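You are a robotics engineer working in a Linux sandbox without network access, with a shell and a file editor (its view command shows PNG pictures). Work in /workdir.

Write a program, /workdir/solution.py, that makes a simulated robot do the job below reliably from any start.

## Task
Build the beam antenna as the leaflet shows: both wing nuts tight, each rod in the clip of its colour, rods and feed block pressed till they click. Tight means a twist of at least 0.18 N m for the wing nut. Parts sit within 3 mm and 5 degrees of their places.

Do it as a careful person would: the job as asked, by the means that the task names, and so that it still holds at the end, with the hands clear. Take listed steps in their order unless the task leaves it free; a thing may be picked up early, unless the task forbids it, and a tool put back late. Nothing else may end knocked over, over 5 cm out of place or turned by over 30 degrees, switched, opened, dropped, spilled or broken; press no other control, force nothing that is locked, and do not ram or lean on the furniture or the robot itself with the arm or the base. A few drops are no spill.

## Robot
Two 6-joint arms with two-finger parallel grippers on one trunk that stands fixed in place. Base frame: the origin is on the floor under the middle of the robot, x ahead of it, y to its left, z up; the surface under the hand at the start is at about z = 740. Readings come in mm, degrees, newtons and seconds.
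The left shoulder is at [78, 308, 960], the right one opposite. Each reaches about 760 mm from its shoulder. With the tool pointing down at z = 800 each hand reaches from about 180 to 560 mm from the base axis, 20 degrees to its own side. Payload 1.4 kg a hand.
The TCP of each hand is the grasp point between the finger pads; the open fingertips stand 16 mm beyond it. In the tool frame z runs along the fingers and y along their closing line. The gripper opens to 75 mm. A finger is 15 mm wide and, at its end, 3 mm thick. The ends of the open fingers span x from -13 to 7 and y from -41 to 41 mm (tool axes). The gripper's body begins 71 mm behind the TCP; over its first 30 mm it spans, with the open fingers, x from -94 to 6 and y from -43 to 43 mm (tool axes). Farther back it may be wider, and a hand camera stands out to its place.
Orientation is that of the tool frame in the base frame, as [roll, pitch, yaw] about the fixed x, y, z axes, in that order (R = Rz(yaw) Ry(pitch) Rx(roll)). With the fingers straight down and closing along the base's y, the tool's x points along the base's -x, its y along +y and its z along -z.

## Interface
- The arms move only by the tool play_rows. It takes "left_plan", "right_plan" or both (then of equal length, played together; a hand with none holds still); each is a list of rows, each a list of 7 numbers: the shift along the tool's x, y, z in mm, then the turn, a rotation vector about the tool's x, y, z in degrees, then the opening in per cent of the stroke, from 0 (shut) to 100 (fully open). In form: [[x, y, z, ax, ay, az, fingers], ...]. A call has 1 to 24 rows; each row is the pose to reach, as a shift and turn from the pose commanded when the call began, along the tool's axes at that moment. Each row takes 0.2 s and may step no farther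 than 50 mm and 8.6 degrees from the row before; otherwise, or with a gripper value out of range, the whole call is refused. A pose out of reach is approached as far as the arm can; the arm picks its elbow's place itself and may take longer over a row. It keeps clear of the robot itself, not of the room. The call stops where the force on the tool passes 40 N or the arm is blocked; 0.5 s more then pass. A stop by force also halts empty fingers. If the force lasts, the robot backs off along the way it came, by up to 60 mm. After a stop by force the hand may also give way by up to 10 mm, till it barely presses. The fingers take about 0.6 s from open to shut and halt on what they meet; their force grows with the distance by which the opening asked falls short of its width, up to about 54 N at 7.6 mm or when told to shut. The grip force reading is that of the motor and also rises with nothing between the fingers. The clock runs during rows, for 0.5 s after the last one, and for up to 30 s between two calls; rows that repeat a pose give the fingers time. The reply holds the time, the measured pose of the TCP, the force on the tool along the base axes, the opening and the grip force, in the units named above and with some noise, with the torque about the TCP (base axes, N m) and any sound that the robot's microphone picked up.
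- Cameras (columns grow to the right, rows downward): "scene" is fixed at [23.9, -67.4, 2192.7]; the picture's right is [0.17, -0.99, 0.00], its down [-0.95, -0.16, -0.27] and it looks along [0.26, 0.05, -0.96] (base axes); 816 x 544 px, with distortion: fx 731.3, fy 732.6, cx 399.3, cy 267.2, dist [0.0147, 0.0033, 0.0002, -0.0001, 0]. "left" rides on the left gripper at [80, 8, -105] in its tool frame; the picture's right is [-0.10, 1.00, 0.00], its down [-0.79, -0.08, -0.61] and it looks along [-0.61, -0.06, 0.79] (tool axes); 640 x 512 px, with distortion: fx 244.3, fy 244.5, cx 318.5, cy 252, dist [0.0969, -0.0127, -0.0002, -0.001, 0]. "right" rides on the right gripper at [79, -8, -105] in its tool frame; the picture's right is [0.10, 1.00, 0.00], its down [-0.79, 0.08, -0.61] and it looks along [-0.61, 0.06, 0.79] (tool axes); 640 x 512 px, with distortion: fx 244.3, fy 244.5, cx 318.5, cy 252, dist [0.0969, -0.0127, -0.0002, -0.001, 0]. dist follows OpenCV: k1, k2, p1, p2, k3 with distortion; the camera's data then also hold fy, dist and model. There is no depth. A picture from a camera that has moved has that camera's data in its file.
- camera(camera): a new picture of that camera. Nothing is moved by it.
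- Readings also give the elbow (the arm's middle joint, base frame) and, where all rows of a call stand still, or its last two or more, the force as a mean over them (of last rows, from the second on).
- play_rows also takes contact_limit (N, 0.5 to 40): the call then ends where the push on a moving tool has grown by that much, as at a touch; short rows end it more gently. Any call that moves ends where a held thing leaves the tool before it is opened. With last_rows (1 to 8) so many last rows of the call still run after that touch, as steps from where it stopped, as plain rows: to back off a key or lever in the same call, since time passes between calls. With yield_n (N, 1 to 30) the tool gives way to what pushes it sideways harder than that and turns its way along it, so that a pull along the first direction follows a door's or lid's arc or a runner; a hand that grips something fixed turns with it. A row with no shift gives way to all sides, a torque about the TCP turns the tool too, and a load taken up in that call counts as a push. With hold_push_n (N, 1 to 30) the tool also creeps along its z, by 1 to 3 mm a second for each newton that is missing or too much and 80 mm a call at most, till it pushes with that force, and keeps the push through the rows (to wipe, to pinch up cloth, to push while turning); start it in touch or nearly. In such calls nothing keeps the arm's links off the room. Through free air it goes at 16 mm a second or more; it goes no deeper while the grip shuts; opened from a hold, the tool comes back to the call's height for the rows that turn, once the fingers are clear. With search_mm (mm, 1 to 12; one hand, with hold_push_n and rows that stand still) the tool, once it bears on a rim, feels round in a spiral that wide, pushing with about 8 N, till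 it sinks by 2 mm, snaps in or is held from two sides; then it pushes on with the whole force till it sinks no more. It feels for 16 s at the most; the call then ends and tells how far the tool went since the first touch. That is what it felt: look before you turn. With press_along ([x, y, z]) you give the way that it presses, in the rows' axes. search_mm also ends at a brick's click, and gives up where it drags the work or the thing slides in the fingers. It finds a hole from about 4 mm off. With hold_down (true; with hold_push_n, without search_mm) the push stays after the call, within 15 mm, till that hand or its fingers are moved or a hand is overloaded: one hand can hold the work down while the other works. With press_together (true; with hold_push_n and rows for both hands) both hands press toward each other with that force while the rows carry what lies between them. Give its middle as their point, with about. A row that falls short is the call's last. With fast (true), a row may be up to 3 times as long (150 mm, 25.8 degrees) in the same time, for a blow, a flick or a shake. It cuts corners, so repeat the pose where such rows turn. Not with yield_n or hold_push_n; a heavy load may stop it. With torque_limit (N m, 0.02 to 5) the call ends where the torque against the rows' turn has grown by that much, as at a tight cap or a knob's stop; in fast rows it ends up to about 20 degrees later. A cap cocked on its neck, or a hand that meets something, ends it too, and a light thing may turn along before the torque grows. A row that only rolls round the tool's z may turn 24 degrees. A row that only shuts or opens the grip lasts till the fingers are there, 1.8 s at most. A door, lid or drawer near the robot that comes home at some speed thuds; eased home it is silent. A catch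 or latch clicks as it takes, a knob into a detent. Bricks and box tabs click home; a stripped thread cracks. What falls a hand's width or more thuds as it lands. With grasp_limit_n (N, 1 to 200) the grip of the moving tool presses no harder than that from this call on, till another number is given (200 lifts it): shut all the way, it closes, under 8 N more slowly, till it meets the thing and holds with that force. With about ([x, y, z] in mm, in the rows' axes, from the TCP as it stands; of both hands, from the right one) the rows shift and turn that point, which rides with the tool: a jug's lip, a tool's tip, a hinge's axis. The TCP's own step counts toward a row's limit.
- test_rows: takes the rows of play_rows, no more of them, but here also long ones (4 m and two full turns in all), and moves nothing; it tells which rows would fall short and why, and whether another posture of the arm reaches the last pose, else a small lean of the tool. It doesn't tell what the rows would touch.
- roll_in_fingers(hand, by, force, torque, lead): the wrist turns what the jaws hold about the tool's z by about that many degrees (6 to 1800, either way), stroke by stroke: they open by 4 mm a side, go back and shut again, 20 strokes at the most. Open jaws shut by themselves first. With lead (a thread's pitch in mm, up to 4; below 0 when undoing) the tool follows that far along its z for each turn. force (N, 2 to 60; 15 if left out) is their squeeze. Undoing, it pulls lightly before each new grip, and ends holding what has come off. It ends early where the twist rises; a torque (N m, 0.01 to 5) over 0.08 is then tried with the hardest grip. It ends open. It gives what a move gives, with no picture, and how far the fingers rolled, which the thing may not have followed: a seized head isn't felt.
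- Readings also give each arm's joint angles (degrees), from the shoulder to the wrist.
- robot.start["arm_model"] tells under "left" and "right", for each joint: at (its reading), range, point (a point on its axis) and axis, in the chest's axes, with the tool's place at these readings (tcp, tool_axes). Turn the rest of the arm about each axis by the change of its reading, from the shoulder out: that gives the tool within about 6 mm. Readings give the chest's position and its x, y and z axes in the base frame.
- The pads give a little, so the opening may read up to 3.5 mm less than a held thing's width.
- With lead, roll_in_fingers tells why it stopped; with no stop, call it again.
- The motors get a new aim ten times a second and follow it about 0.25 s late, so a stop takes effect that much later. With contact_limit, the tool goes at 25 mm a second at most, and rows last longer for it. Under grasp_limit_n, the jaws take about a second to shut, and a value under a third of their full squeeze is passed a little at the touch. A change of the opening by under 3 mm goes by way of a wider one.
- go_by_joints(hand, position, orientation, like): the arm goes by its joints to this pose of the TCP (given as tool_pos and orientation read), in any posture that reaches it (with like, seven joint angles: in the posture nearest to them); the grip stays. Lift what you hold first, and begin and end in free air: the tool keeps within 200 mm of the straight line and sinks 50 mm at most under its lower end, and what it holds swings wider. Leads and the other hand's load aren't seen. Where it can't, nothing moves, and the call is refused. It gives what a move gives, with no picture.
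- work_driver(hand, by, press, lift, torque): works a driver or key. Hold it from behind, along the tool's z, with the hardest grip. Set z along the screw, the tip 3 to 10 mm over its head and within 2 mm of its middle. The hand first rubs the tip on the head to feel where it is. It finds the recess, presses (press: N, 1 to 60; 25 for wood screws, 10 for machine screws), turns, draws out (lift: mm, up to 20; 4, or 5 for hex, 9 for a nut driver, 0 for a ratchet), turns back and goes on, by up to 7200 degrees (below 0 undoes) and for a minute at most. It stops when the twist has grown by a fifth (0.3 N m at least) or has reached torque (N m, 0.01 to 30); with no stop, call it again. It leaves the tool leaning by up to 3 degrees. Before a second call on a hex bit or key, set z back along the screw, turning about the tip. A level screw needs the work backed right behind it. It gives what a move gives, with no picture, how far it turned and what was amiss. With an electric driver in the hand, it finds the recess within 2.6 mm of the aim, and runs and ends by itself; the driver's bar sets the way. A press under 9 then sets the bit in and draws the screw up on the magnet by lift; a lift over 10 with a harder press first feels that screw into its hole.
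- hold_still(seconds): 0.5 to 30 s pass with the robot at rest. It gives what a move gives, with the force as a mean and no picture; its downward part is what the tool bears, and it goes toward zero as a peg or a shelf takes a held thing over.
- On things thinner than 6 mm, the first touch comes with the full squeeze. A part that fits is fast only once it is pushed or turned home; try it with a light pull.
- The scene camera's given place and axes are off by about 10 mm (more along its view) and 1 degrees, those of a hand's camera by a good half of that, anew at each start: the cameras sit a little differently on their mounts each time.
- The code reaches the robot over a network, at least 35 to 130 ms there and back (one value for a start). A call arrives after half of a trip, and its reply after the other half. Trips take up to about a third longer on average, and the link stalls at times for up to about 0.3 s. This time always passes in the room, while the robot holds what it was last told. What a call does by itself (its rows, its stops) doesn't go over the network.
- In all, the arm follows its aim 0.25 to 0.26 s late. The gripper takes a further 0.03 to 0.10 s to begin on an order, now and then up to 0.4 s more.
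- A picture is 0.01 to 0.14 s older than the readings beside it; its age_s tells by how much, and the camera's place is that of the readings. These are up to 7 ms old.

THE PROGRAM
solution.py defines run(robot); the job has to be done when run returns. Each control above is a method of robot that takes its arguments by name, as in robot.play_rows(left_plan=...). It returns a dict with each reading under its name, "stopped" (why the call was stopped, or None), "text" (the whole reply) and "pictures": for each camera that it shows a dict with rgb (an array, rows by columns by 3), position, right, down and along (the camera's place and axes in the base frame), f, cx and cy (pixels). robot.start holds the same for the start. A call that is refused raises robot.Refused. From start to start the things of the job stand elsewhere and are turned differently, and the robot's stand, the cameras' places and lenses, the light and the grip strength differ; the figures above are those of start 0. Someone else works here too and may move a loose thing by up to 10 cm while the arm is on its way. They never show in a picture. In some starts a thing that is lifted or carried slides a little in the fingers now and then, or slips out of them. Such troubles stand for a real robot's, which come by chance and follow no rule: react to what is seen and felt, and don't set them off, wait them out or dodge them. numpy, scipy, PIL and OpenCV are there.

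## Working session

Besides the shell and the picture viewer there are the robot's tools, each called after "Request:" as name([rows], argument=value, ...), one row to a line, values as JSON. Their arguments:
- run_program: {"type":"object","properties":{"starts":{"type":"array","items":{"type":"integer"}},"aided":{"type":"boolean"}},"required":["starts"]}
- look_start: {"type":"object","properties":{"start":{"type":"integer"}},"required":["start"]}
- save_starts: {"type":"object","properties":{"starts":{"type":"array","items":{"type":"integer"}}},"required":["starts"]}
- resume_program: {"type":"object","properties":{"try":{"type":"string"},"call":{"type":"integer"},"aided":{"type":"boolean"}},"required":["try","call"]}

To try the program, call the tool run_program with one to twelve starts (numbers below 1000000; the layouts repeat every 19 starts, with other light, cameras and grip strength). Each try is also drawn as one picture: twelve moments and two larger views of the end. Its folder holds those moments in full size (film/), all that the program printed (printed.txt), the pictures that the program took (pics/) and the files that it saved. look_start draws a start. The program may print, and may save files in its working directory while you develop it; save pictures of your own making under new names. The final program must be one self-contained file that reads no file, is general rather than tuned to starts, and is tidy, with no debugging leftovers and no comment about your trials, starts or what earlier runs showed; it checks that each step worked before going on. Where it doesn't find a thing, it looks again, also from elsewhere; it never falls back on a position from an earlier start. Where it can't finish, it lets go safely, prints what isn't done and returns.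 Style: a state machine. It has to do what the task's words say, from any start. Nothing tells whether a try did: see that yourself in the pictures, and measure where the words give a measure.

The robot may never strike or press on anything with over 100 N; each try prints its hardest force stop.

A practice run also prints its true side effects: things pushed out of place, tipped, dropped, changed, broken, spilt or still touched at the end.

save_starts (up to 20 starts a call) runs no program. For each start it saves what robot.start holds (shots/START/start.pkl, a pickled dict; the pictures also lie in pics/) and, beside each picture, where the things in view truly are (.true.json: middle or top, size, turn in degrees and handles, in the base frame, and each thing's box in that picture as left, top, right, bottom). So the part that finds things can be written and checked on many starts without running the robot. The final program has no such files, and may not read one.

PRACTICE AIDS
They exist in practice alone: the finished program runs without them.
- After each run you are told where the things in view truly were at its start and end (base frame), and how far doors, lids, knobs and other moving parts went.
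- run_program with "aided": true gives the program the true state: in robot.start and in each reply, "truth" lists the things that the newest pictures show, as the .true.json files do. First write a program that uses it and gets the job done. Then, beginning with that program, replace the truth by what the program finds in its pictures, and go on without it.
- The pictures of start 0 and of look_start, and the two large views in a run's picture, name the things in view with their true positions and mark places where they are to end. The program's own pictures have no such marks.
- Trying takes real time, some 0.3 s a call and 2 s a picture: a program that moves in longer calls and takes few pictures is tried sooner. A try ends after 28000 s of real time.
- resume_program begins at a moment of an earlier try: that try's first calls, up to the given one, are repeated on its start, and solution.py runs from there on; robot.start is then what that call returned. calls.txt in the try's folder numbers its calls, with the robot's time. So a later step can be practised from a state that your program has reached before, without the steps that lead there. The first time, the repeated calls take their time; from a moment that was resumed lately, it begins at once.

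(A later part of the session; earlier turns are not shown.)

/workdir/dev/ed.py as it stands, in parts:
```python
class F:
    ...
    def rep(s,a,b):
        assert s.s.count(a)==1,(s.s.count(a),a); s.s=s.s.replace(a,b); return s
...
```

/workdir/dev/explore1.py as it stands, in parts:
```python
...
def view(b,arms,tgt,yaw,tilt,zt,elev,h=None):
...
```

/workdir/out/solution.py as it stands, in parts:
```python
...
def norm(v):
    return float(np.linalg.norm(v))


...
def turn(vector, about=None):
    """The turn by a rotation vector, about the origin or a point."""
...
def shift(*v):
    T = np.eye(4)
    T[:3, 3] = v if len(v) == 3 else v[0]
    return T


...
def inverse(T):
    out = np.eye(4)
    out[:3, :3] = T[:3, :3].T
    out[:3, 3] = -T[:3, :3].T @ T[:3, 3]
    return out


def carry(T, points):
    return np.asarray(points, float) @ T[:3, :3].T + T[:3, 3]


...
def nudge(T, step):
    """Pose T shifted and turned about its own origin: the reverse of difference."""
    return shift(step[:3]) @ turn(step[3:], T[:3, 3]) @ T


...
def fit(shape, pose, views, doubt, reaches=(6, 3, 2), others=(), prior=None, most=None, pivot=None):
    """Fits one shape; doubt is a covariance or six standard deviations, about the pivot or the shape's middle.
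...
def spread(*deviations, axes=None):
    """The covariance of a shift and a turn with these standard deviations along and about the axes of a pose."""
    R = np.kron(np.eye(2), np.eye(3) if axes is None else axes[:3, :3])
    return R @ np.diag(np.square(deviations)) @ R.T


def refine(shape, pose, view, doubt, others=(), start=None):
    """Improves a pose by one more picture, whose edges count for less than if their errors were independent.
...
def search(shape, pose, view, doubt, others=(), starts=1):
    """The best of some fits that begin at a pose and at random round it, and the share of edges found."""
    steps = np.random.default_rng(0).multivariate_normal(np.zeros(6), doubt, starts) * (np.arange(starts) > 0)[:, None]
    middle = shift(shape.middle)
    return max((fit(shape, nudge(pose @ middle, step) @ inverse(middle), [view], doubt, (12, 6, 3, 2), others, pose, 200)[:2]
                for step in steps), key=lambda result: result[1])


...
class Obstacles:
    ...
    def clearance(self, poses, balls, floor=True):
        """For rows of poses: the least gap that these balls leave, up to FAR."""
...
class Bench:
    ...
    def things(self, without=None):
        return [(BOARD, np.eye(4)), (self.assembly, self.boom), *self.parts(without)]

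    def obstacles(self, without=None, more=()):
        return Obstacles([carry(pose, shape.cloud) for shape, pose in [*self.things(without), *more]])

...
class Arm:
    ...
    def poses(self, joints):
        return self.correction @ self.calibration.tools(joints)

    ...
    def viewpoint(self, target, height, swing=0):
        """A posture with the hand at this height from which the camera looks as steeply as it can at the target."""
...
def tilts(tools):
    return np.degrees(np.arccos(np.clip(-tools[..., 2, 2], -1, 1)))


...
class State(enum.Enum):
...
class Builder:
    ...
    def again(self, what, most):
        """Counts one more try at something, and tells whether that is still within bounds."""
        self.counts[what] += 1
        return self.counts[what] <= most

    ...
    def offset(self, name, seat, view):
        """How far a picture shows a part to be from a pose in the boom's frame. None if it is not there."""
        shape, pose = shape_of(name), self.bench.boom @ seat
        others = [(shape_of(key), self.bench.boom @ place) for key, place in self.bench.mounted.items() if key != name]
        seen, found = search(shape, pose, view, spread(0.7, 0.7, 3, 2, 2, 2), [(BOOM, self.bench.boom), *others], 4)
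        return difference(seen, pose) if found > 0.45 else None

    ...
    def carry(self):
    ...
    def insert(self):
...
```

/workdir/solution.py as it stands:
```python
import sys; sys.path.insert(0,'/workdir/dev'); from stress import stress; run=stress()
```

```bash
cd /workdir && for s in c_views:200 c_views:208 f_board:131 f_parts:55 f_parts:287 f_parts:343 f_parts:367 g_arm:81 g_arm:163 h_route:145 h_route:192; do f=${s%:*}; n=${s#*:}; echo "--- $s"; sed -n "$((n-2)),$((n+2))p" src/$f.py; done; cat build.py; cat dev/ed.py
```

```text
--- c_views:200
    lever = lever_matrix(carry(pose, shape.middle) - view.pose[:3, 3])
    doubt = doubt + lever @ view.doubt @ lever.T
    pose, found, information = fit(shape, pose if start is None else start, [view], doubt / 6, (5, 3, 2), others, pose, 260)
    return pose, found, np.linalg.inv(np.linalg.inv(doubt) + information / 6)

--- c_views:208
    steps = np.random.default_rng(0).multivariate_normal(np.zeros(6), doubt, starts) * (np.arange(starts) > 0)[:, None]
    middle = shift(shape.middle)
    return max((fit(shape, nudge(pose @ middle, step) @ inverse(middle), [view], doubt, (12, 6, 3, 2), others, pose, 200)[:2]
                for step in steps), key=lambda result: result[1])
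--- f_board:131

    def shortfall(self, pose, balls, corners):
        """By how much these balls come nearer to things than they should, shifted from a pose by way of these corners."""
        corners = np.vstack([np.zeros(3), corners])
        gone = np.r_[0, np.cumsum(np.linalg.norm(np.diff(corners, axis=0), axis=1))]
--- f_parts:55
    slope = cv2.erode(cv2.dilate(np.hypot(*np.gradient(light)), np.ones((5, 5))), np.ones((7, 7)))
    view.odd, view.white = np.zeros(light.shape, np.uint8), None
    for zone, sample, tolerance in ((top < 0, top < -3, (0.1, 0.1, 0.05)), (top > 0, (top > 3) & (foot < 35), (0.25, 0.2, 0.1))):
        lights, hues = light[sample & free][::5], hue[sample & free][::5]
        if len(lights) < 60:
--- f_parts:287
    def explained(spot):
        whole = not any(spot is holder for holder in holders)
        return any(np.linalg.norm((carry(pose, shape.cloud if whole else [shape.middle]) - spot)[:, :2], axis=1).min() < 8
                   for shape, pose in things[2:])

--- f_parts:343
        parents = np.arange(48000) % len(places)
        steps = random.normal(0, scatter, (len(parents), 6)) * (np.arange(len(parents)) >= len(places))[:, None]
        places, turns = places[parents] + 4 * steps[:, :3], Rotation.from_rotvec(10 * steps[:, 3:], True) * turns[parents]
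        axes = turns.as_matrix()
        cells = np.array([np.rint(((axes @ probe + places - corner) / 2)).astype(np.int32) for probe in probes])
--- f_parts:367
    for rank in random.choice([0, 0, 0, 1, 1, 2, 3, 4, 5, 6, 7, 8], 150):
        pose = sorted(results, key=lambda r: -r.score)[rank].pose @ core
        roll = random.choice([0, 30, -30, 60, -60, 90, -90, 180]) * (Y if kind == "rod" else random.choice([X, X, Y, Z]))
        results.append(tried(nudge(pose @ turn(roll), random.normal(0, [2, 2, 2, 3, 3, 3])) @ inverse(core)))
    return winner(results)
--- g_arm:81
                room[near] = np.minimum(room[near], self.chain.room(joints) + (0 if moved is tools else 2))
                elbow[near] = np.minimum(elbow[near], joints[:, 2])
        costs = (np.maximum(0, 16 - room) / 14) ** 2 + 0.4 * np.maximum(0, 4 - room) + (np.maximum(0, 62 - elbow) / 26) ** 2
        return np.where(room > 0, costs, np.inf)

--- g_arm:163
            self.jump(self.joints)
        obstacles, balls, share = self.bench.obstacles(), self.balls(opening), np.linspace(0, 1, 49)[:, None]
        if rises == 3 and norm((self.poses(goal)[0] - self.pose)[:3, 3]) > 70 and obstacles.clearance(self.pose, balls) < 15:
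            self.lift_out()
        self.correction = np.eye(4)
--- h_route:145
            rests = [laid(self.kind, rest @ shift(-CORES[self.kind])) for rest in RESTS[self.kind][:2]]
            draws = np.random.default_rng(0).uniform((-178, -310, 0), (125, 310, 360), (7000, 3))
            places = np.array([shift(x, y, 0) @ turn(yaw * Z) @ rests[k % 3 == 0] for k, (x, y, yaw) in enumerate(draws)])
            fixture = Obstacles([FIXTURE.cloud])
            self.places = places[fixture.clearance(places, coarse_balls(model(self.kind)), False) > 4][:2200]
--- h_route:192
            line = before[:, :3, 1]
            skew = np.degrees(np.arccos((line * unit(line * axes)).sum(1).clip(-1, 1)))
            costs = np.where(skew < limit, risk + (skew / limit) ** 2 + 0.6 * (depth - depths[0]) / np.ptp(depths), np.inf)
            costs[skew < limit] += posture_costs(arm, pose @ before[skew < limit])
            some = [k for k in np.argsort(costs)[:220] if costs[k] < best.cost]
"""concatenates src/*.py into out/solution.py without the note() lines"""
import glob,re,os,ast
s=''.join(open(f).read() for f in sorted(glob.glob('/workdir/src/*.py')))
s=re.sub(r'(?m)^ *note\(.*\n','',s)
os.makedirs('/workdir/out',exist_ok=True); open('/workdir/out/solution.py','w').write(s); tree=ast.parse(s)
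words=re.findall(r'\w+',s)
import collections; c=collections.Counter(words)
defs=[n.name for n in ast.walk(tree) if isinstance(n,(ast.FunctionDef,ast.ClassDef))]+[t.id for n in tree.body if isinstance(n,ast.Assign) for x in n.targets for t in ast.walk(x) if isinstance(t,ast.Name)]
print(len(s.splitlines()),'lines; used once:',[d for d in defs if c[d]<2])
for f in ast.walk(tree):
    if isinstance(f,ast.FunctionDef):
        st={n.id for n in ast.walk(f) if isinstance(n,ast.Name) and isinstance(n.ctx,ast.Store)}|{a.arg for a in f.args.args}; ld={n.id for n in ast.walk(f) if isinstance(n,ast.Name) and isinstance(n.ctx,ast.Load)}
        if u:=st-ld-{'_','self'}: print('unused',f.name,u)
print('long:',[i+1 for i,l in enumerate(s.splitlines()) if len(l)>125])
class F:
    def __init__(s,n):
        import glob; s.p=glob.glob(f'/workdir/src/{n}*.py')[0]; s.s=open(s.p).read()
    def rep(s,a,b):
        assert s.s.count(a)==1,(s.s.count(a),a); s.s=s.s.replace(a,b); return s
    def cut(s,a,b,new):
        assert s.s.count(a)==1,(s.s.count(a),a); i=s.s.index(a); j=s.s.index(b,i); s.s=s.s[:i]+new+s.s[j:]; return s
    def __enter__(s): return s
    def __exit__(s,*e):
        if not e[0]: open(s.p,'w').write(s.s)
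```

```bash
cd /workdir && cp -r src /tmp/src_032pre && cat > /tmp/e.py <<'E'
import sys; sys.path.insert(0,'/workdir/dev')
from ed import F
with F('f_parts') as f:
    f.rep('''    for zone, sample, tolerance in ((top < 0, top < -3, (0.1, 0.1, 0.05)), (top > 0, (top > 3) & (foot < 35), (0.25, 0.2, 0.1))):
''','''    for zone, sample, tolerance in ((top < 0, top < -3, (0.1, 0.1, 0.05)),
                                    (top > 0, (top > 3) & (foot < 35), (0.25, 0.2, 0.1))):
''')
    f.rep('''        return any(np.linalg.norm((carry(pose, shape.cloud if whole else [shape.middle]) - spot)[:, :2], axis=1).min() < 8
                   for shape, pose in things[2:])
''','''        clouds = (carry(pose, shape.cloud if whole else [shape.middle]) for shape, pose in things[2:])
        return any(np.linalg.norm((cloud - spot)[:, :2], axis=1).min() < 8 for cloud in clouds)
''')
    f.rep('''        places, turns = places[parents] + 4 * steps[:, :3], Rotation.from_rotvec(10 * steps[:, 3:], True) * turns[parents]
''','''        places = places[parents] + 4 * steps[:, :3]
        turns = Rotation.from_rotvec(10 * steps[:, 3:], True) * turns[parents]
''')
    f.rep('''        roll = random.choice([0, 30, -30, 60, -60, 90, -90, 180]) * (Y if kind == "rod" else random.choice([X, X, Y, Z]))
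''','''        degrees = random.choice([0, 30, -30, 60, -60, 90, -90, 180])
        roll = degrees * (Y if kind == "rod" else random.choice([X, X, Y, Z]))
''')
with F('c_views') as f:
    f.rep('''    pose, found, information = fit(shape, pose if start is None else start, [view], doubt / 6, (5, 3, 2), others, pose, 260)
''','''    start = pose if start is None else start
    pose, found, information = fit(shape, start, [view], doubt / 6, (5, 3, 2), others, pose, 260)
''')
    f.rep('''    return max((fit(shape, nudge(pose @ middle, step) @ inverse(middle), [view], doubt, (12, 6, 3, 2), others, pose, 200)[:2]
                for step in steps), key=lambda result: result[1])
''','''    guesses = (nudge(pose @ middle, step) @ inverse(middle) for step in steps)
    return max((fit(shape, guess, [view], doubt, (12, 6, 3, 2), others, pose, 200)[:2] for guess in guesses),
               key=lambda result: result[1])
''')
with F('f_board') as f:
    f.rep('''"""By how much these balls come nearer to things than they should, shifted from a pose by way of these corners."""''','''"""How much too near to things these balls come, shifted from a pose by way of these corners."""''')
with F('g_arm') as f:
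    f.rep('''        costs = (np.maximum(0, 16 - room) / 14) ** 2 + 0.4 * np.maximum(0, 4 - room) + (np.maximum(0, 62 - elbow) / 26) ** 2
''','''        costs = (np.maximum(0, 16 - room) / 14) ** 2 + 0.4 * np.maximum(0, 4 - room)
        costs += (np.maximum(0, 62 - elbow) / 26) ** 2
''')
    f.rep('''        if rises == 3 and norm((self.poses(goal)[0] - self.pose)[:3, 3]) > 70 and obstacles.clearance(self.pose, balls) < 15:
''','''        far = norm((self.poses(goal)[0] - self.pose)[:3, 3]) > 70
        if rises == 3 and far and obstacles.clearance(self.pose, balls) < 15:
''')
with F('h_route') as f:
    f.rep('''            places = np.array([shift(x, y, 0) @ turn(yaw * Z) @ rests[k % 3 == 0] for k, (x, y, yaw) in enumerate(draws)])
''','''            places = np.array([shift(x, y, 0) @ turn(yaw * Z) @ rests[k % 3 == 0]
                               for k, (x, y, yaw) in enumerate(draws)])
''')
    f.rep('''            costs = np.where(skew < limit, risk + (skew / limit) ** 2 + 0.6 * (depth - depths[0]) / np.ptp(depths), np.inf)
''','''            costs = risk + (skew / limit) ** 2 + 0.6 * (depth - depths[0]) / np.ptp(depths)
            costs = np.where(skew < limit, costs, np.inf)
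''')
with F('i_job') as f:
    f.rep('''                state = State.RECOVER if self.again("trouble", 30) else State.DONE if state is State.FINISH else State.FINISH
''','''                last_resort = State.DONE if state is State.FINISH else State.FINISH
                state = State.RECOVER if self.again("trouble", 30) else last_resort
''')
    f.rep('''            if (joints := arm.viewpoint(target, height, swing)) is not None and norm(arm.base - target) < 700 + 300 * (not second):
''','''            near = norm(arm.base - target) < (700 if second else 1000)
            if near and (joints := arm.viewpoint(target, height, swing)) is not None:
''')
    f.rep('''        moved, score = search(shape, pose, view, 4 * doubt + spread(4, 4, 0.3, 1, 1, 6), others, 1 if found > 0.7 else 6)
''','''        wide = 4 * doubt + spread(4, 4, 0.3, 1, 1, 6)
        moved, score = search(shape, pose, view, wide, others, 1 if found > 0.7 else 6)
''')
    f.rep('''            slid, score = max((slid, score), search(shape, held, view, spread(9, 1, 9, 4, 30, 4), starts=40), key=lambda r: r[1])
''','''            swung = search(shape, held, view, spread(9, 1, 9, 4, 30, 4), starts=40)
            slid, score = max((slid, score), swung, key=lambda result: result[1])
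''')
    f.rep('''        for height, least, fallen, looks in (
                (865, None, None, [(0, 0, 0, False), (0, 0, 55, False)]),
                (865, None, name, [(-70, 70, 0, False), (70, 70, -30, False), (70, -70, 0, False), (-70, -70, 30, False)]),
''','''        round_about = [(-70, 70, 0, False), (70, 70, -30, False), (70, -70, 0, False), (-70, -70, 30, False)]
        for height, least, fallen, looks in (
                (865, None, None, [(0, 0, 0, False), (0, 0, 55, False)]),
                (865, None, name, round_about),
''')
    f.rep('''        pose, found, remaining = max((refine(shape, start, view, doubt, others) for start in starts), key=lambda r: r[1])
        moved, score = search(shape, pose, view, spread(3, 1, 3, 5, 10, 5, axes=view.tool), others, 1 if found > 0.65 else 12)
''','''        fits = [refine(shape, start, view, doubt, others) for start in starts]
        pose, found, remaining = max(fits, key=lambda result: result[1])
        wide = spread(3, 1, 3, 5, 10, 5, axes=view.tool)
        moved, score = search(shape, pose, view, wide, others, 1 if found > 0.65 else 12)
''')
    f.rep('''            score = run * (1 if arm is self.arm else 0.7) * (1 - tilts(grasps.poses[k]) / 200) / (1 + 0.15 * costs[a, k])
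''','''            ease = (1 if arm is self.arm else 0.7) * (1 - tilts(grasps.poses[k]) / 200)
            score = run * ease / (1 + 0.15 * costs[a, k])
''')
    f.rep('''                if view and norm((view.tool - seat)[:2, 3]) < 130 and (off := self.offset(name, seat, view)) is not None:
''','''                near = view and norm((view.tool - seat)[:2, 3]) < 130
                if near and (off := self.offset(name, seat, view)) is not None:
''')
E
python /tmp/e.py && sed -i 's/len(l)>125/len(l)>120/' build.py && python build.py && cp out/solution.py solution.py && python -c "import solution; print('ok')" && grep -n "note" solution.py | head
```

```text
2789 lines; used once: ['put_down', 'start_nut', 'tighten', 'inspect', 'recover']
long: []
ok
```

Request:
run_program(starts=[68,69,70,71,72,73,74,75,76,77])

```text
start 68: the program ran to its end; ended at 1327 s after 778 calls; force stops 0; side effects: none; picture: runs/032_start68/film.png
truly, at the start (base frame, mm): mast bracket middle [293.0, -111.0, 758.0], turned 105.0 degrees; black antenna rod middle [400.0, 258.0, 768.0], turned 0.0 degrees; white antenna rod middle [330.0, -418.0, 772.0], turned 0.0 degrees; brown antenna rod middle [268.0, 246.0, 764.0], turned -15.0 degrees; red antenna rod middle [486.0, -448.0, 764.0], turned -16.0 degrees; orange antenna rod middle [330.0, 258.0, 768.0], turned 0.0 degrees; yellow antenna rod middle [604.0, -396.0, 764.0], turned -30.0 degrees; green antenna rod middle [551.0, 298.0, 764.0], turned 88.0 degrees; blue antenna rod middle [397.0, -471.0, 764.0], turned 16.0 degrees; purple feed block middle [552.0, -47.0, 767.0], turned -58.0 degrees; wing nut middle [400.0, -280.0, 762.0], turned -102.0 degrees; wing nut middle [585.0, 12.0, 762.0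], turned -45.0 degrees; antenna boom middle [460.0, -80.0, 782.0], turned -90.0 degrees; beam antenna work board middle [435.0, -80.0, 759.0], turned -90.0 degrees
truly, at the end (base frame, mm): mast bracket middle [459.0, 112.0, 792.0], turned -90.0 degrees; black antenna rod middle [460.0, 38.0, 799.0], turned -90.0 degrees; white antenna rod middle [460.0, -14.0, 803.0], turned 90.0 degrees; brown antenna rod middle [460.0, -56.0, 799.0], turned 90.0 degrees; red antenna rod middle [460.0, -100.0, 799.0], turned -90.0 degrees; orange antenna rod middle [460.0, -146.0, 799.0], turned -90.0 degrees; yellow antenna rod middle [460.0, -194.0, 799.0], turned -90.0 degrees; green antenna rod middle [460.0, -244.0, 799.0], turned -90.0 degrees; blue antenna rod middle [460.0, -296.0, 799.0], turned 90.0 degrees; wing nut middle [460.0, 82.0, 801.0], turned 48.0 degrees; wing nut middle [460.0, 140.0, 801.0], turned 94.0 degrees; teal t-shirt middle [379.0, 535.0, 778.0], its own corners (two of the hem, then the upper outer ends) [[388.0, 657.0, 746.0], [369.0, 509.0, 745.0], [436.0, 529.0, 745.0], [403.0, 573.0, 750.0]], the middle of its top edge [405.0, 578.0, 770.0], 18% lying open; laundry basket middle [375.0, 540.0, 780.0], turned -90.0 degrees; folded teal t-shirt middle [638.0, 469.0, 771.0], turned -89.0 degrees; folded teal t-shirt middle [635.0, 472.0, 750.0], turned -91.0 degrees
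The antenna is built.

start 69: the program ran to its end; ended at 1265 s after 705 calls; force stops 0; side effects: none; picture: runs/032_start69/film.png
truly, at the start (base frame, mm): mast bracket middle [387.0, -315.0, 758.0], turned 3.0 degrees; black antenna rod middle [629.0, 71.0, 764.0], turned 2.0 degrees; white antenna rod middle [352.0, -441.0, 768.0], turned -136.0 degrees; brown antenna rod middle [564.0, 156.0, 764.0], turned 1.0 degrees; red antenna rod middle [642.0, -507.0, 764.0], turned 100.0 degrees; orange antenna rod middle [342.0, 198.0, 764.0], turned 150.0 degrees; yellow antenna rod middle [611.0, -407.0, 764.0], turned -58.0 degrees; green antenna rod middle [424.0, 223.0, 764.0], turned -178.0 degrees; blue antenna rod middle [450.0, -468.0, 768.0], turned 0.0 degrees; purple feed block middle [356.0, -546.0, 767.0], turned 75.0 degrees; wing nut middle [422.0, -63.0, 762.0], turned 125.0 degrees; wing nut middle [554.0, 1.0, 762.0], turned 172.0 degrees; teal t-shirt middle [429.0, 485.0, 778.0], its own corners (two of the hem, then the upper outer ends) [[438.0, 607.0, 746.0], [419.0, 459.0, 745.0], [486.0, 479.0, 745.0], [453.0, 523.0, 750.0]], the middle of its top edge [455.0, 528.0, 770.0], 18% lying open; laundry basket middle [425.0, 490.0, 780.0], turned -90.0 degrees; antenna boom middle [510.0, -130.0, 782.0], turned -90.0 degrees; beam antenna work board middle [485.0, -130.0, 759.0], turned -90.0 degrees
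truly, at the end (base frame, mm): mast bracket middle [511.0, 60.0, 792.0], turned 90.0 degrees; black antenna rod middle [510.0, -13.0, 799.0], turned -90.0 degrees; white antenna rod middle [510.0, -65.0, 803.0], turned -90.0 degrees; brown antenna rod middle [510.0, -107.0, 799.0], turned 90.0 degrees; red antenna rod middle [510.0, -151.0, 799.0], turned 90.0 degrees; orange antenna rod middle [509.0, -197.0, 799.0], turned 90.0 degrees; yellow antenna rod middle [509.0, -245.0, 799.0], turned -90.0 degrees; green antenna rod middle [509.0, -295.0, 799.0], turned -90.0 degrees; blue antenna rod middle [509.0, -347.0, 799.0], turned 90.0 degrees; purple feed block middle [510.0, -65.0, 828.0], turned 90.0 degrees; wing nut middle [510.0, 31.0, 801.0], turned 122.0 degrees; wing nut middle [510.0, 89.0, 801.0], turned 127.0 degrees; teal t-shirt middle [429.0, 485.0, 778.0], its own corners (two of the hem, then the upper outer ends) [[438.0, 607.0, 746.0], [419.0, 459.0, 745.0], [486.0, 479.0, 745.0], [453.0, 523.0, 750.0]], the middle of its top edge [455.0, 528.0, 770.0], 18% lying open; laundry basket middle [425.0, 490.0, 780.0], turned -90.0 degrees
The antenna is built.

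start 70: the program ran to its end; ended at 828 s after 554 calls; force stops 0; side effects: none; picture: runs/032_start70/film.png
truly, at the start (base frame, mm): mast bracket middle [377.0, 56.0, 758.0], turned -3.0 degrees; black antenna rod middle [343.0, 371.0, 752.0], turned 6.0 degrees; white antenna rod middle [400.0, -244.0, 768.0], turned -35.0 degrees; brown antenna rod middle [692.0, 319.0, 764.0], turned 93.0 degrees; red antenna rod middle [562.0, -338.0, 764.0], turned 13.0 degrees; orange antenna rod middle [411.0, 143.0, 764.0], turned 58.0 degrees; yellow antenna rod middle [633.0, -306.0, 764.0], turned 11.0 degrees; green antenna rod middle [528.0, 415.0, 764.0], turned -171.0 degrees; blue antenna rod middle [500.0, -268.0, 768.0], turned 0.0 degrees; purple feed block middle [469.0, -60.0, 767.0], turned -160.0 degrees; wing nut middle [475.0, -13.0, 762.0], turned 173.0 degrees; wing nut middle [630.0, -92.0, 762.0], turned -98.0 degrees; antenna boom middle [560.0, 70.0, 782.0], turned -90.0 degrees; beam antenna work board middle [535.0, 70.0, 759.0], turned -90.0 degrees
truly, at the end (base frame, mm): mast bracket middle [560.0, 257.0, 792.0], turned 90.0 degrees; black antenna rod middle [343.0, 371.0, 752.0], turned 6.0 degrees; white antenna rod middle [400.0, -244.0, 768.0], turned -35.0 degrees; brown antenna rod middle [453.0, 303.0, 764.0], turned 21.0 degrees; red antenna rod middle [562.0, -338.0, 764.0], turned 13.0 degrees; orange antenna rod middle [411.0, 143.0, 764.0], turned 58.0 degrees; yellow antenna rod middle [633.0, -306.0, 764.0], turned 11.0 degrees; green antenna rod middle [528.0, 415.0, 764.0], turned -171.0 degrees; blue antenna rod middle [500.0, -268.0, 768.0], turned 0.0 degrees; purple feed block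 middle [469.0, -60.0, 767.0], turned -160.0 degrees; wing nut middle [382.0, -15.0, 762.0], turned -152.0 degrees; wing nut middle [630.0, -92.0, 762.0], turned -98.0 degrees; teal t-shirt middle [479.0, 686.0, 778.0], its own corners (two of the hem, then the upper outer ends) [[487.0, 807.0, 746.0], [468.0, 659.0, 745.0], [536.0, 680.0, 745.0], [503.0, 723.0, 750.0]], the middle of its top edge [505.0, 728.0, 770.0], 18% lying open; laundry basket middle [475.0, 690.0, 780.0], turned -90.0 degrees
Not done: nut 1, nut 2, black, white, feed, brown, red, orange, yellow, green, blue. Last problem: the nut 1 could not be brought to its place.

start 71: the program ran to its end; ended at 1543 s after 889 calls; force stops 0; side effects: none; picture: runs/032_start71/film.png
truly, at the start (base frame, mm): mast bracket middle [381.0, 347.0, 758.0], turned 164.0 degrees; black antenna rod middle [500.0, 308.0, 768.0], turned 0.0 degrees; white antenna rod middle [418.0, -402.0, 768.0], turned -131.0 degrees; brown antenna rod middle [668.0, 279.0, 764.0], turned -21.0 degrees; red antenna rod middle [570.0, -368.0, 768.0], turned 0.0 degrees; orange antenna rod middle [379.0, 244.0, 764.0], turned -44.0 degrees; yellow antenna rod middle [462.0, -235.0, 764.0], turned -115.0 degrees; green antenna rod middle [424.0, 112.0, 769.0], turned -173.0 degrees; blue antenna rod middle [654.0, -228.0, 764.0], turned -2.0 degrees; purple feed block middle [630.0, -13.0, 767.0], turned 89.0 degrees; wing nut middle [455.0, -4.0, 762.0], turned 145.0 degrees; wing nut middle [372.0, -118.0, 762.0], turned -167.0 degrees; antenna boom middle [560.0, -30.0, 782.0], turned -90.0 degrees; beam antenna work board middle [535.0, -30.0, 759.0], turned -90.0 degrees
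truly, at the end (base frame, mm): mast bracket middle [560.0, 160.0, 792.0], turned 88.0 degrees; black antenna rod middle [560.0, 86.0, 799.0], turned 90.0 degrees; white antenna rod middle [560.0, 34.0, 803.0], turned -90.0 degrees; brown antenna rod middle [560.0, -8.0, 799.0], turned -91.0 degrees; red antenna rod middle [560.0, -52.0, 799.0], turned 90.0 degrees; orange antenna rod middle [559.0, -98.0, 799.0], turned -90.0 degrees; yellow antenna rod middle [559.0, -146.0, 799.0], turned -90.0 degrees; green antenna rod middle [559.0, -196.0, 799.0], turned 90.0 degrees; blue antenna rod middle [559.0, -248.0, 799.0], turned 90.0 degrees; purple feed block middle [560.0, 34.0, 828.0], turned 89.0 degrees; wing nut middle [560.0, 130.0, 801.0], turned -17.0 degrees; wing nut middle [560.0, 188.0, 801.0], turned -40.0 degrees; laundry basket middle [475.0, 590.0, 780.0], turned -90.0 degrees
The antenna is built.

start 72: the program ran to its end; ended at 1258 s after 715 calls; force stops 0; side effects: none; picture: runs/032_start72/film.png
truly, at the start (base frame, mm): mast bracket middle [304.0, -179.0, 753.0], turned -90.0 degrees; black antenna rod middle [408.0, 255.0, 764.0], turned -96.0 degrees; white antenna rod middle [429.0, -424.0, 768.0], turned 65.0 degrees; brown antenna rod middle [646.0, 270.0, 764.0], turned -19.0 degrees; red antenna rod middle [568.0, -196.0, 764.0], turned -18.0 degrees; orange antenna rod middle [549.0, 229.0, 764.0], turned -179.0 degrees; yellow antenna rod middle [578.0, -407.0, 763.0], turned 153.0 degrees; green antenna rod middle [398.0, 144.0, 762.0], turned 103.0 degrees; blue antenna rod middle [448.0, -270.0, 764.0], turned 166.0 degrees; purple feed block middle [461.0, -162.0, 767.0], turned -150.0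 degrees; wing nut middle [578.0, 27.0, 762.0], turned 8.0 degrees; wing nut middle [292.0, 165.0, 746.0], turned -70.0 degrees; teal t-shirt middle [429.0, 585.0, 778.0], its own corners (two of the hem, then the upper outer ends) [[438.0, 707.0, 746.0], [419.0, 559.0, 745.0], [486.0, 579.0, 745.0], [453.0, 623.0, 750.0]], the middle of its top edge [455.0, 628.0, 770.0], 18% lying open; laundry basket middle [425.0, 590.0, 780.0], turned -90.0 degrees; antenna boom middle [510.0, -30.0, 782.0], turned -90.0 degrees; beam antenna work board middle [485.0, -30.0, 759.0], turned -90.0 degrees
truly, at the end (base frame, mm): mast bracket middle [510.0, 161.0, 792.0], turned 90.0 degrees; black antenna rod middle [510.0, 88.0, 799.0], turned -90.0 degrees; white antenna rod middle [510.0, 36.0, 803.0], turned 90.0 degrees; brown antenna rod middle [510.0, -6.0, 799.0], turned -90.0 degrees; red antenna rod middle [509.0, -50.0, 799.0], turned -90.0 degrees; orange antenna rod middle [509.0, -96.0, 799.0], turned -91.0 degrees; yellow antenna rod middle [509.0, -144.0, 799.0], turned -90.0 degrees; green antenna rod middle [509.0, -194.0, 799.0], turned -90.0 degrees; blue antenna rod middle [509.0, -246.0, 799.0], turned 90.0 degrees; purple feed block middle [510.0, 36.0, 828.0], turned -90.0 degrees; wing nut middle [510.0, 132.0, 801.0], turned -176.0 degrees; wing nut middle [510.0, 190.0, 801.0], turned 173.0 degrees; teal t-shirt middle [429.0, 585.0, 778.0], its own corners (two of the hem, then the upper outer ends) [[438.0, 707.0, 746.0], [419.0, 559.0, 745.0], [486.0, 579.0, 745.0], [453.0, 623.0, 750.0]], the middle of its top edge [455.0, 628.0, 770.0], 18% lying open; laundry basket middle [425.0, 590.0, 780.0], turned -90.0 degrees
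The antenna is built.

start 73: the program ran to its end; ended at 1501 s after 878 calls; force stops 0; side effects: none; picture: runs/032_start73/film.png
truly, at the start (base frame, mm): mast bracket middle [381.0, -186.0, 758.0], turned 161.0 degrees; black antenna rod middle [500.0, 208.0, 768.0], turned 0.0 degrees; white antenna rod middle [448.0, -372.0, 768.0], turned 90.0 degrees; brown antenna rod middle [726.0, 190.0, 752.0], turned 3.0 degrees; red antenna rod middle [570.0, -468.0, 768.0], turned 0.0 degrees; orange antenna rod middle [487.0, 1.0, 764.0], turned 165.0 degrees; yellow antenna rod middle [392.0, -465.0, 764.0], turned 22.0 degrees; green antenna rod middle [570.0, 208.0, 768.0], turned 0.0 degrees; blue antenna rod middle [532.0, -469.0, 764.0], turned 1.0 degrees; purple feed block middle [461.0, -431.0, 767.0], turned -38.0 degrees; wing nut middle [513.0, -326.0, 762.0], turned 65.0 degrees; wing nut middle [645.0, -48.0, 762.0], turned 164.0 degrees; teal t-shirt middle [479.0, 485.0, 778.0], its own corners (two of the hem, then the upper outer ends) [[488.0, 607.0, 746.0], [469.0, 459.0, 745.0], [536.0, 479.0, 745.0], [503.0, 523.0, 750.0]], the middle of its top edge [505.0, 527.0, 770.0], 18% lying open; laundry basket middle [475.0, 490.0, 780.0], turned -90.0 degrees; antenna boom middle [560.0, -130.0, 782.0], turned -90.0 degrees; beam antenna work board middle [535.0, -130.0, 759.0], turned -90.0 degrees
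truly, at the end (base frame, mm): mast bracket middle [560.0, 60.0, 792.0], turned 90.0 degrees; black antenna rod middle [560.0, -14.0, 799.0], turned 90.0 degrees; white antenna rod middle [559.0, -66.0, 803.0], turned 90.0 degrees; brown antenna rod middle [559.0, -108.0, 799.0], turned -90.0 degrees; red antenna rod middle [559.0, -152.0, 799.0], turned 90.0 degrees; orange antenna rod middle [559.0, -198.0, 799.0], turned 90.0 degrees; yellow antenna rod middle [559.0, -246.0, 799.0], turned 90.0 degrees; green antenna rod middle [559.0, -296.0, 799.0], turned -90.0 degrees; blue antenna rod middle [559.0, -348.0, 799.0], turned 90.0 degrees; purple feed block middle [560.0, -66.0, 828.0], turned -90.0 degrees; wing nut middle [560.0, 30.0, 801.0], turned -177.0 degrees; wing nut middle [560.0, 88.0, 801.0], turned -27.0 degrees; teal t-shirt middle [479.0, 485.0, 778.0], its own corners (two of the hem, then the upper outer ends) [[488.0, 607.0, 746.0], [469.0, 459.0, 745.0], [536.0, 479.0, 745.0], [503.0, 523.0, 750.0]], the middle of its top edge [505.0, 527.0, 770.0], 18% lying open; laundry basket middle [475.0, 490.0, 780.0], turned -90.0 degrees
The antenna is built.

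start 74: the program ran to its end; ended at 2109 s after 910 calls; force stops 2, the hardest at 40 N; side effects: club pile was pushed out of place; clothes brush was pushed out of place; antenna blue is still touched; picture: runs/032_start74/film.png
truly, at the start (base frame, mm): mast bracket middle [306.0, -137.0, 755.0], turned 103.0 degrees; black antenna rod middle [638.0, 261.0, 764.0], turned 88.0 degrees; white antenna rod middle [351.0, -385.0, 768.0], turned 145.0 degrees; brown antenna rod middle [603.0, 33.0, 764.0], turned 162.0 degrees; red antenna rod middle [607.0, -254.0, 764.0], turned 5.0 degrees; orange antenna rod middle [345.0, 164.0, 764.0], turned -142.0 degrees; yellow antenna rod middle [465.0, -549.0, 764.0], turned 6.0 degrees; green antenna rod middle [610.0, 156.0, 764.0], turned -84.0 degrees; blue antenna rod middle [684.0, -488.0, 752.0], turned -40.0 degrees; purple feed block middle [456.0, -38.0, 767.0], turned 120.0 degrees; wing nut middle [441.0, 16.0, 762.0], turned 167.0 degrees; wing nut middle [412.0, -89.0, 762.0], turned 111.0 degrees; teal t-shirt middle [429.0, 485.0, 778.0], its own corners (two of the hem, then the upper outer ends) [[438.0, 607.0, 746.0], [419.0, 459.0, 745.0], [486.0, 479.0, 745.0], [453.0, 523.0, 750.0]], the middle of its top edge [455.0, 528.0, 770.0], 18% lying open; laundry basket middle [425.0, 490.0, 780.0], turned -90.0 degrees; antenna boom middle [510.0, -130.0, 782.0], turned -90.0 degrees; beam antenna work board middle [485.0, -130.0, 759.0], turned -90.0 degrees
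truly, at the end (base frame, mm): black antenna rod middle [510.0, -17.0, 799.0], turned 90.0 degrees; red antenna rod middle [510.0, -155.0, 799.0], turned 90.0 degrees; orange antenna rod middle [510.0, -201.0, 799.0], turned 90.0 degrees; yellow antenna rod middle [510.0, -249.0, 799.0], turned 90.0 degrees; green antenna rod middle [510.0, -299.0, 799.0], turned 90.0 degrees; blue antenna rod middle [163.0, -53.0, 101.0], turned -12.0 degrees; teal t-shirt middle [439.0, 477.0, 770.0], its own corners (two of the hem, then the upper outer ends) [[444.0, 594.0, 746.0], [425.0, 447.0, 745.0], [505.0, 471.0, 746.0], [459.0, 509.0, 745.0]], the middle of its top edge [462.0, 515.0, 761.0], 20% lying open; laundry basket middle [446.0, 472.0, 780.0], turned -84.0 degrees; beam antenna leaflet middle [643.0, 555.0, 828.0], turned 38.0 degrees
Not done: blue. Last problem: a part could not be found.

start 75: the program ran to its end; ended at 1269 s after 687 calls; force stops 0; side effects: none; picture: runs/032_start75/film.png
truly, at the start (base frame, mm): mast bracket middle [385.0, -70.0, 758.0], turned 62.0 degrees; black antenna rod middle [489.0, 217.0, 764.0], turned 177.0 degrees; white antenna rod middle [598.0, -179.0, 768.0], turned -4.0 degrees; brown antenna rod middle [646.0, 364.0, 764.0], turned -96.0 degrees; red antenna rod middle [532.0, -334.0, 764.0], turned -86.0 degrees; orange antenna rod middle [368.0, 312.0, 764.0], turned -157.0 degrees; yellow antenna rod middle [530.0, -456.0, 764.0], turned 165.0 degrees; green antenna rod middle [658.0, 82.0, 764.0], turned -20.0 degrees; blue antenna rod middle [378.0, -405.0, 764.0], turned -173.0 degrees; purple feed block middle [476.0, -79.0, 767.0], turned 41.0 degrees; wing nut middle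 [351.0, -248.0, 751.0], turned -14.0 degrees; wing nut middle [347.0, 112.0, 750.0], turned 29.0 degrees; antenna boom middle [560.0, -30.0, 782.0], turned -90.0 degrees; beam antenna work board middle [535.0, -30.0, 759.0], turned -90.0 degrees
truly, at the end (base frame, mm): mast bracket middle [561.0, 160.0, 792.0], turned 89.0 degrees; black antenna rod middle [561.0, 87.0, 799.0], turned -90.0 degrees; white antenna rod middle [560.0, 35.0, 803.0], turned 90.0 degrees; brown antenna rod middle [560.0, -7.0, 799.0], turned -90.0 degrees; red antenna rod middle [560.0, -51.0, 799.0], turned -90.0 degrees; orange antenna rod middle [560.0, -97.0, 799.0], turned -90.0 degrees; yellow antenna rod middle [560.0, -145.0, 799.0], turned -90.0 degrees; green antenna rod middle [559.0, -195.0, 799.0], turned -90.0 degrees; blue antenna rod middle [559.0, -247.0, 799.0], turned -90.0 degrees; purple feed block middle [560.0, 35.0, 828.0], turned 90.0 degrees; wing nut middle [561.0, 131.0, 801.0], turned 105.0 degrees; wing nut middle [561.0, 189.0, 801.0], turned 81.0 degrees; teal t-shirt middle [479.0, 585.0, 778.0], its own corners (two of the hem, then the upper outer ends) [[488.0, 707.0, 746.0], [469.0, 559.0, 745.0], [536.0, 579.0, 745.0], [503.0, 623.0, 750.0]], the middle of its top edge [505.0, 627.0, 770.0], 18% lying open; laundry basket middle [475.0, 590.0, 780.0], turned -90.0 degrees
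The antenna is built.

start 76: the program ran to its end; ended at 1094 s after 623 calls; force stops 0; side effects: none; picture: runs/032_start76/film.png
truly, at the start (base frame, mm): mast bracket middle [349.0, -61.0, 758.0], turned 78.0 degrees; black antenna rod middle [350.0, 131.0, 768.0], turned 112.0 degrees; white antenna rod middle [565.0, -177.0, 768.0], turned 167.0 degrees; brown antenna rod middle [536.0, 197.0, 764.0], turned 5.0 degrees; red antenna rod middle [492.0, -386.0, 764.0], turned -18.0 degrees; orange antenna rod middle [305.0, 249.0, 764.0], turned 140.0 degrees; yellow antenna rod middle [593.0, -388.0, 764.0], turned 168.0 degrees; green antenna rod middle [547.0, 352.0, 764.0], turned -104.0 degrees; blue antenna rod middle [382.0, -430.0, 764.0], turned -177.0 degrees; purple feed block middle [369.0, -215.0, 767.0], turned 140.0 degrees; wing nut middle [532.0, 28.0, 762.0], turned 104.0 degrees; wing nut middle [389.0, -168.0, 762.0], turned 59.0 degrees; teal t-shirt middle [379.0, 585.0, 778.0], its own corners (two of the hem, then the upper outer ends) [[388.0, 707.0, 746.0], [369.0, 559.0, 745.0], [436.0, 579.0, 745.0], [403.0, 623.0, 750.0]], the middle of its top edge [405.0, 628.0, 770.0], 18% lying open; laundry basket middle [375.0, 590.0, 780.0], turned -90.0 degrees; antenna boom middle [460.0, -30.0, 782.0], turned -90.0 degrees; beam antenna work board middle [435.0, -30.0, 759.0], turned -90.0 degrees
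truly, at the end (base frame, mm): mast bracket middle [461.0, 160.0, 792.0], turned 90.0 degrees; black antenna rod middle [460.0, 88.0, 799.0], turned 90.0 degrees; white antenna rod middle [460.0, 36.0, 803.0], turned 90.0 degrees; brown antenna rod middle [460.0, -6.0, 799.0], turned 90.0 degrees; red antenna rod middle [460.0, -50.0, 799.0], turned -90.0 degrees; orange antenna rod middle [460.0, -96.0, 799.0], turned 90.0 degrees; yellow antenna rod middle [459.0, -144.0, 799.0], turned -90.0 degrees; green antenna rod middle [459.0, -194.0, 799.0], turned 90.0 degrees; blue antenna rod middle [459.0, -246.0, 799.0], turned -90.0 degrees; purple feed block middle [460.0, 36.0, 828.0], turned 90.0 degrees; wing nut middle [460.0, 190.0, 801.0], turned -172.0 degrees; wing nut middle [460.0, 132.0, 801.0], turned -160.0 degrees; teal t-shirt middle [379.0, 585.0, 778.0], its own corners (two of the hem, then the upper outer ends) [[388.0, 707.0, 746.0], [369.0, 559.0, 745.0], [436.0, 579.0, 745.0], [403.0, 623.0, 750.0]], the middle of its top edge [405.0, 628.0, 770.0], 18% lying open; laundry basket middle [375.0, 590.0, 780.0], turned -90.0 degrees; folded teal t-shirt middle [638.0, 519.0, 771.0], turned -89.0 degrees; folded teal t-shirt middle [635.0, 522.0, 750.0], turned -91.0 degrees
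The antenna is built.

start 77: the program ran to its end; ended at 1643 s after 997 calls; force stops 0; side effects: none; picture: runs/032_start77/film.png
truly, at the start (base frame, mm): mast bracket middle [425.0, 64.0, 758.0], turned -20.0 degrees; black antenna rod middle [500.0, 208.0, 768.0], turned 0.0 degrees; white antenna rod middle [421.0, -575.0, 757.0], turned 16.0 degrees; brown antenna rod middle [723.0, 187.0, 752.0], turned -15.0 degrees; red antenna rod middle [536.0, -489.0, 762.0], turned 22.0 degrees; orange antenna rod middle [395.0, 236.0, 764.0], turned -138.0 degrees; yellow antenna rod middle [495.0, -307.0, 764.0], turned 157.0 degrees; green antenna rod middle [570.0, 208.0, 768.0], turned 0.0 degrees; blue antenna rod middle [349.0, -503.0, 752.0], turned -170.0 degrees; purple feed block middle [665.0, -422.0, 767.0], turned -3.0 degrees; wing nut middle [345.0, 29.0, 750.0], turned -36.0 degrees; wing nut middle [405.0, -354.0, 762.0], turned -174.0 degrees; antenna boom middle [560.0, -130.0, 782.0], turned -90.0 degrees; beam antenna work board middle [535.0, -130.0, 759.0], turned -90.0 degrees
truly, at the end (base frame, mm): mast bracket middle [561.0, 57.0, 792.0], turned 90.0 degrees; black antenna rod middle [560.0, -16.0, 799.0], turned -90.0 degrees; white antenna rod middle [560.0, -68.0, 803.0], turned -90.0 degrees; brown antenna rod middle [560.0, -110.0, 799.0], turned -90.0 degrees; red antenna rod middle [560.0, -154.0, 799.0], turned -90.0 degrees; orange antenna rod middle [560.0, -200.0, 799.0], turned 90.0 degrees; yellow antenna rod middle [559.0, -248.0, 799.0], turned 90.0 degrees; green antenna rod middle [559.0, -298.0, 799.0], turned -90.0 degrees; blue antenna rod middle [559.0, -350.0, 799.0], turned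 90.0 degrees; purple feed block middle [560.0, -68.0, 828.0], turned 89.0 degrees; wing nut middle [561.0, 28.0, 801.0], turned 122.0 degrees; wing nut middle [561.0, 86.0, 801.0], turned 122.0 degrees; teal t-shirt middle [479.0, 485.0, 778.0], its own corners (two of the hem, then the upper outer ends) [[488.0, 607.0, 746.0], [469.0, 459.0, 745.0], [536.0, 479.0, 745.0], [503.0, 523.0, 750.0]], the middle of its top edge [505.0, 527.0, 770.0], 18% lying open; laundry basket middle [475.0, 490.0, 780.0], turned -90.0 degrees
The antenna is built.
```

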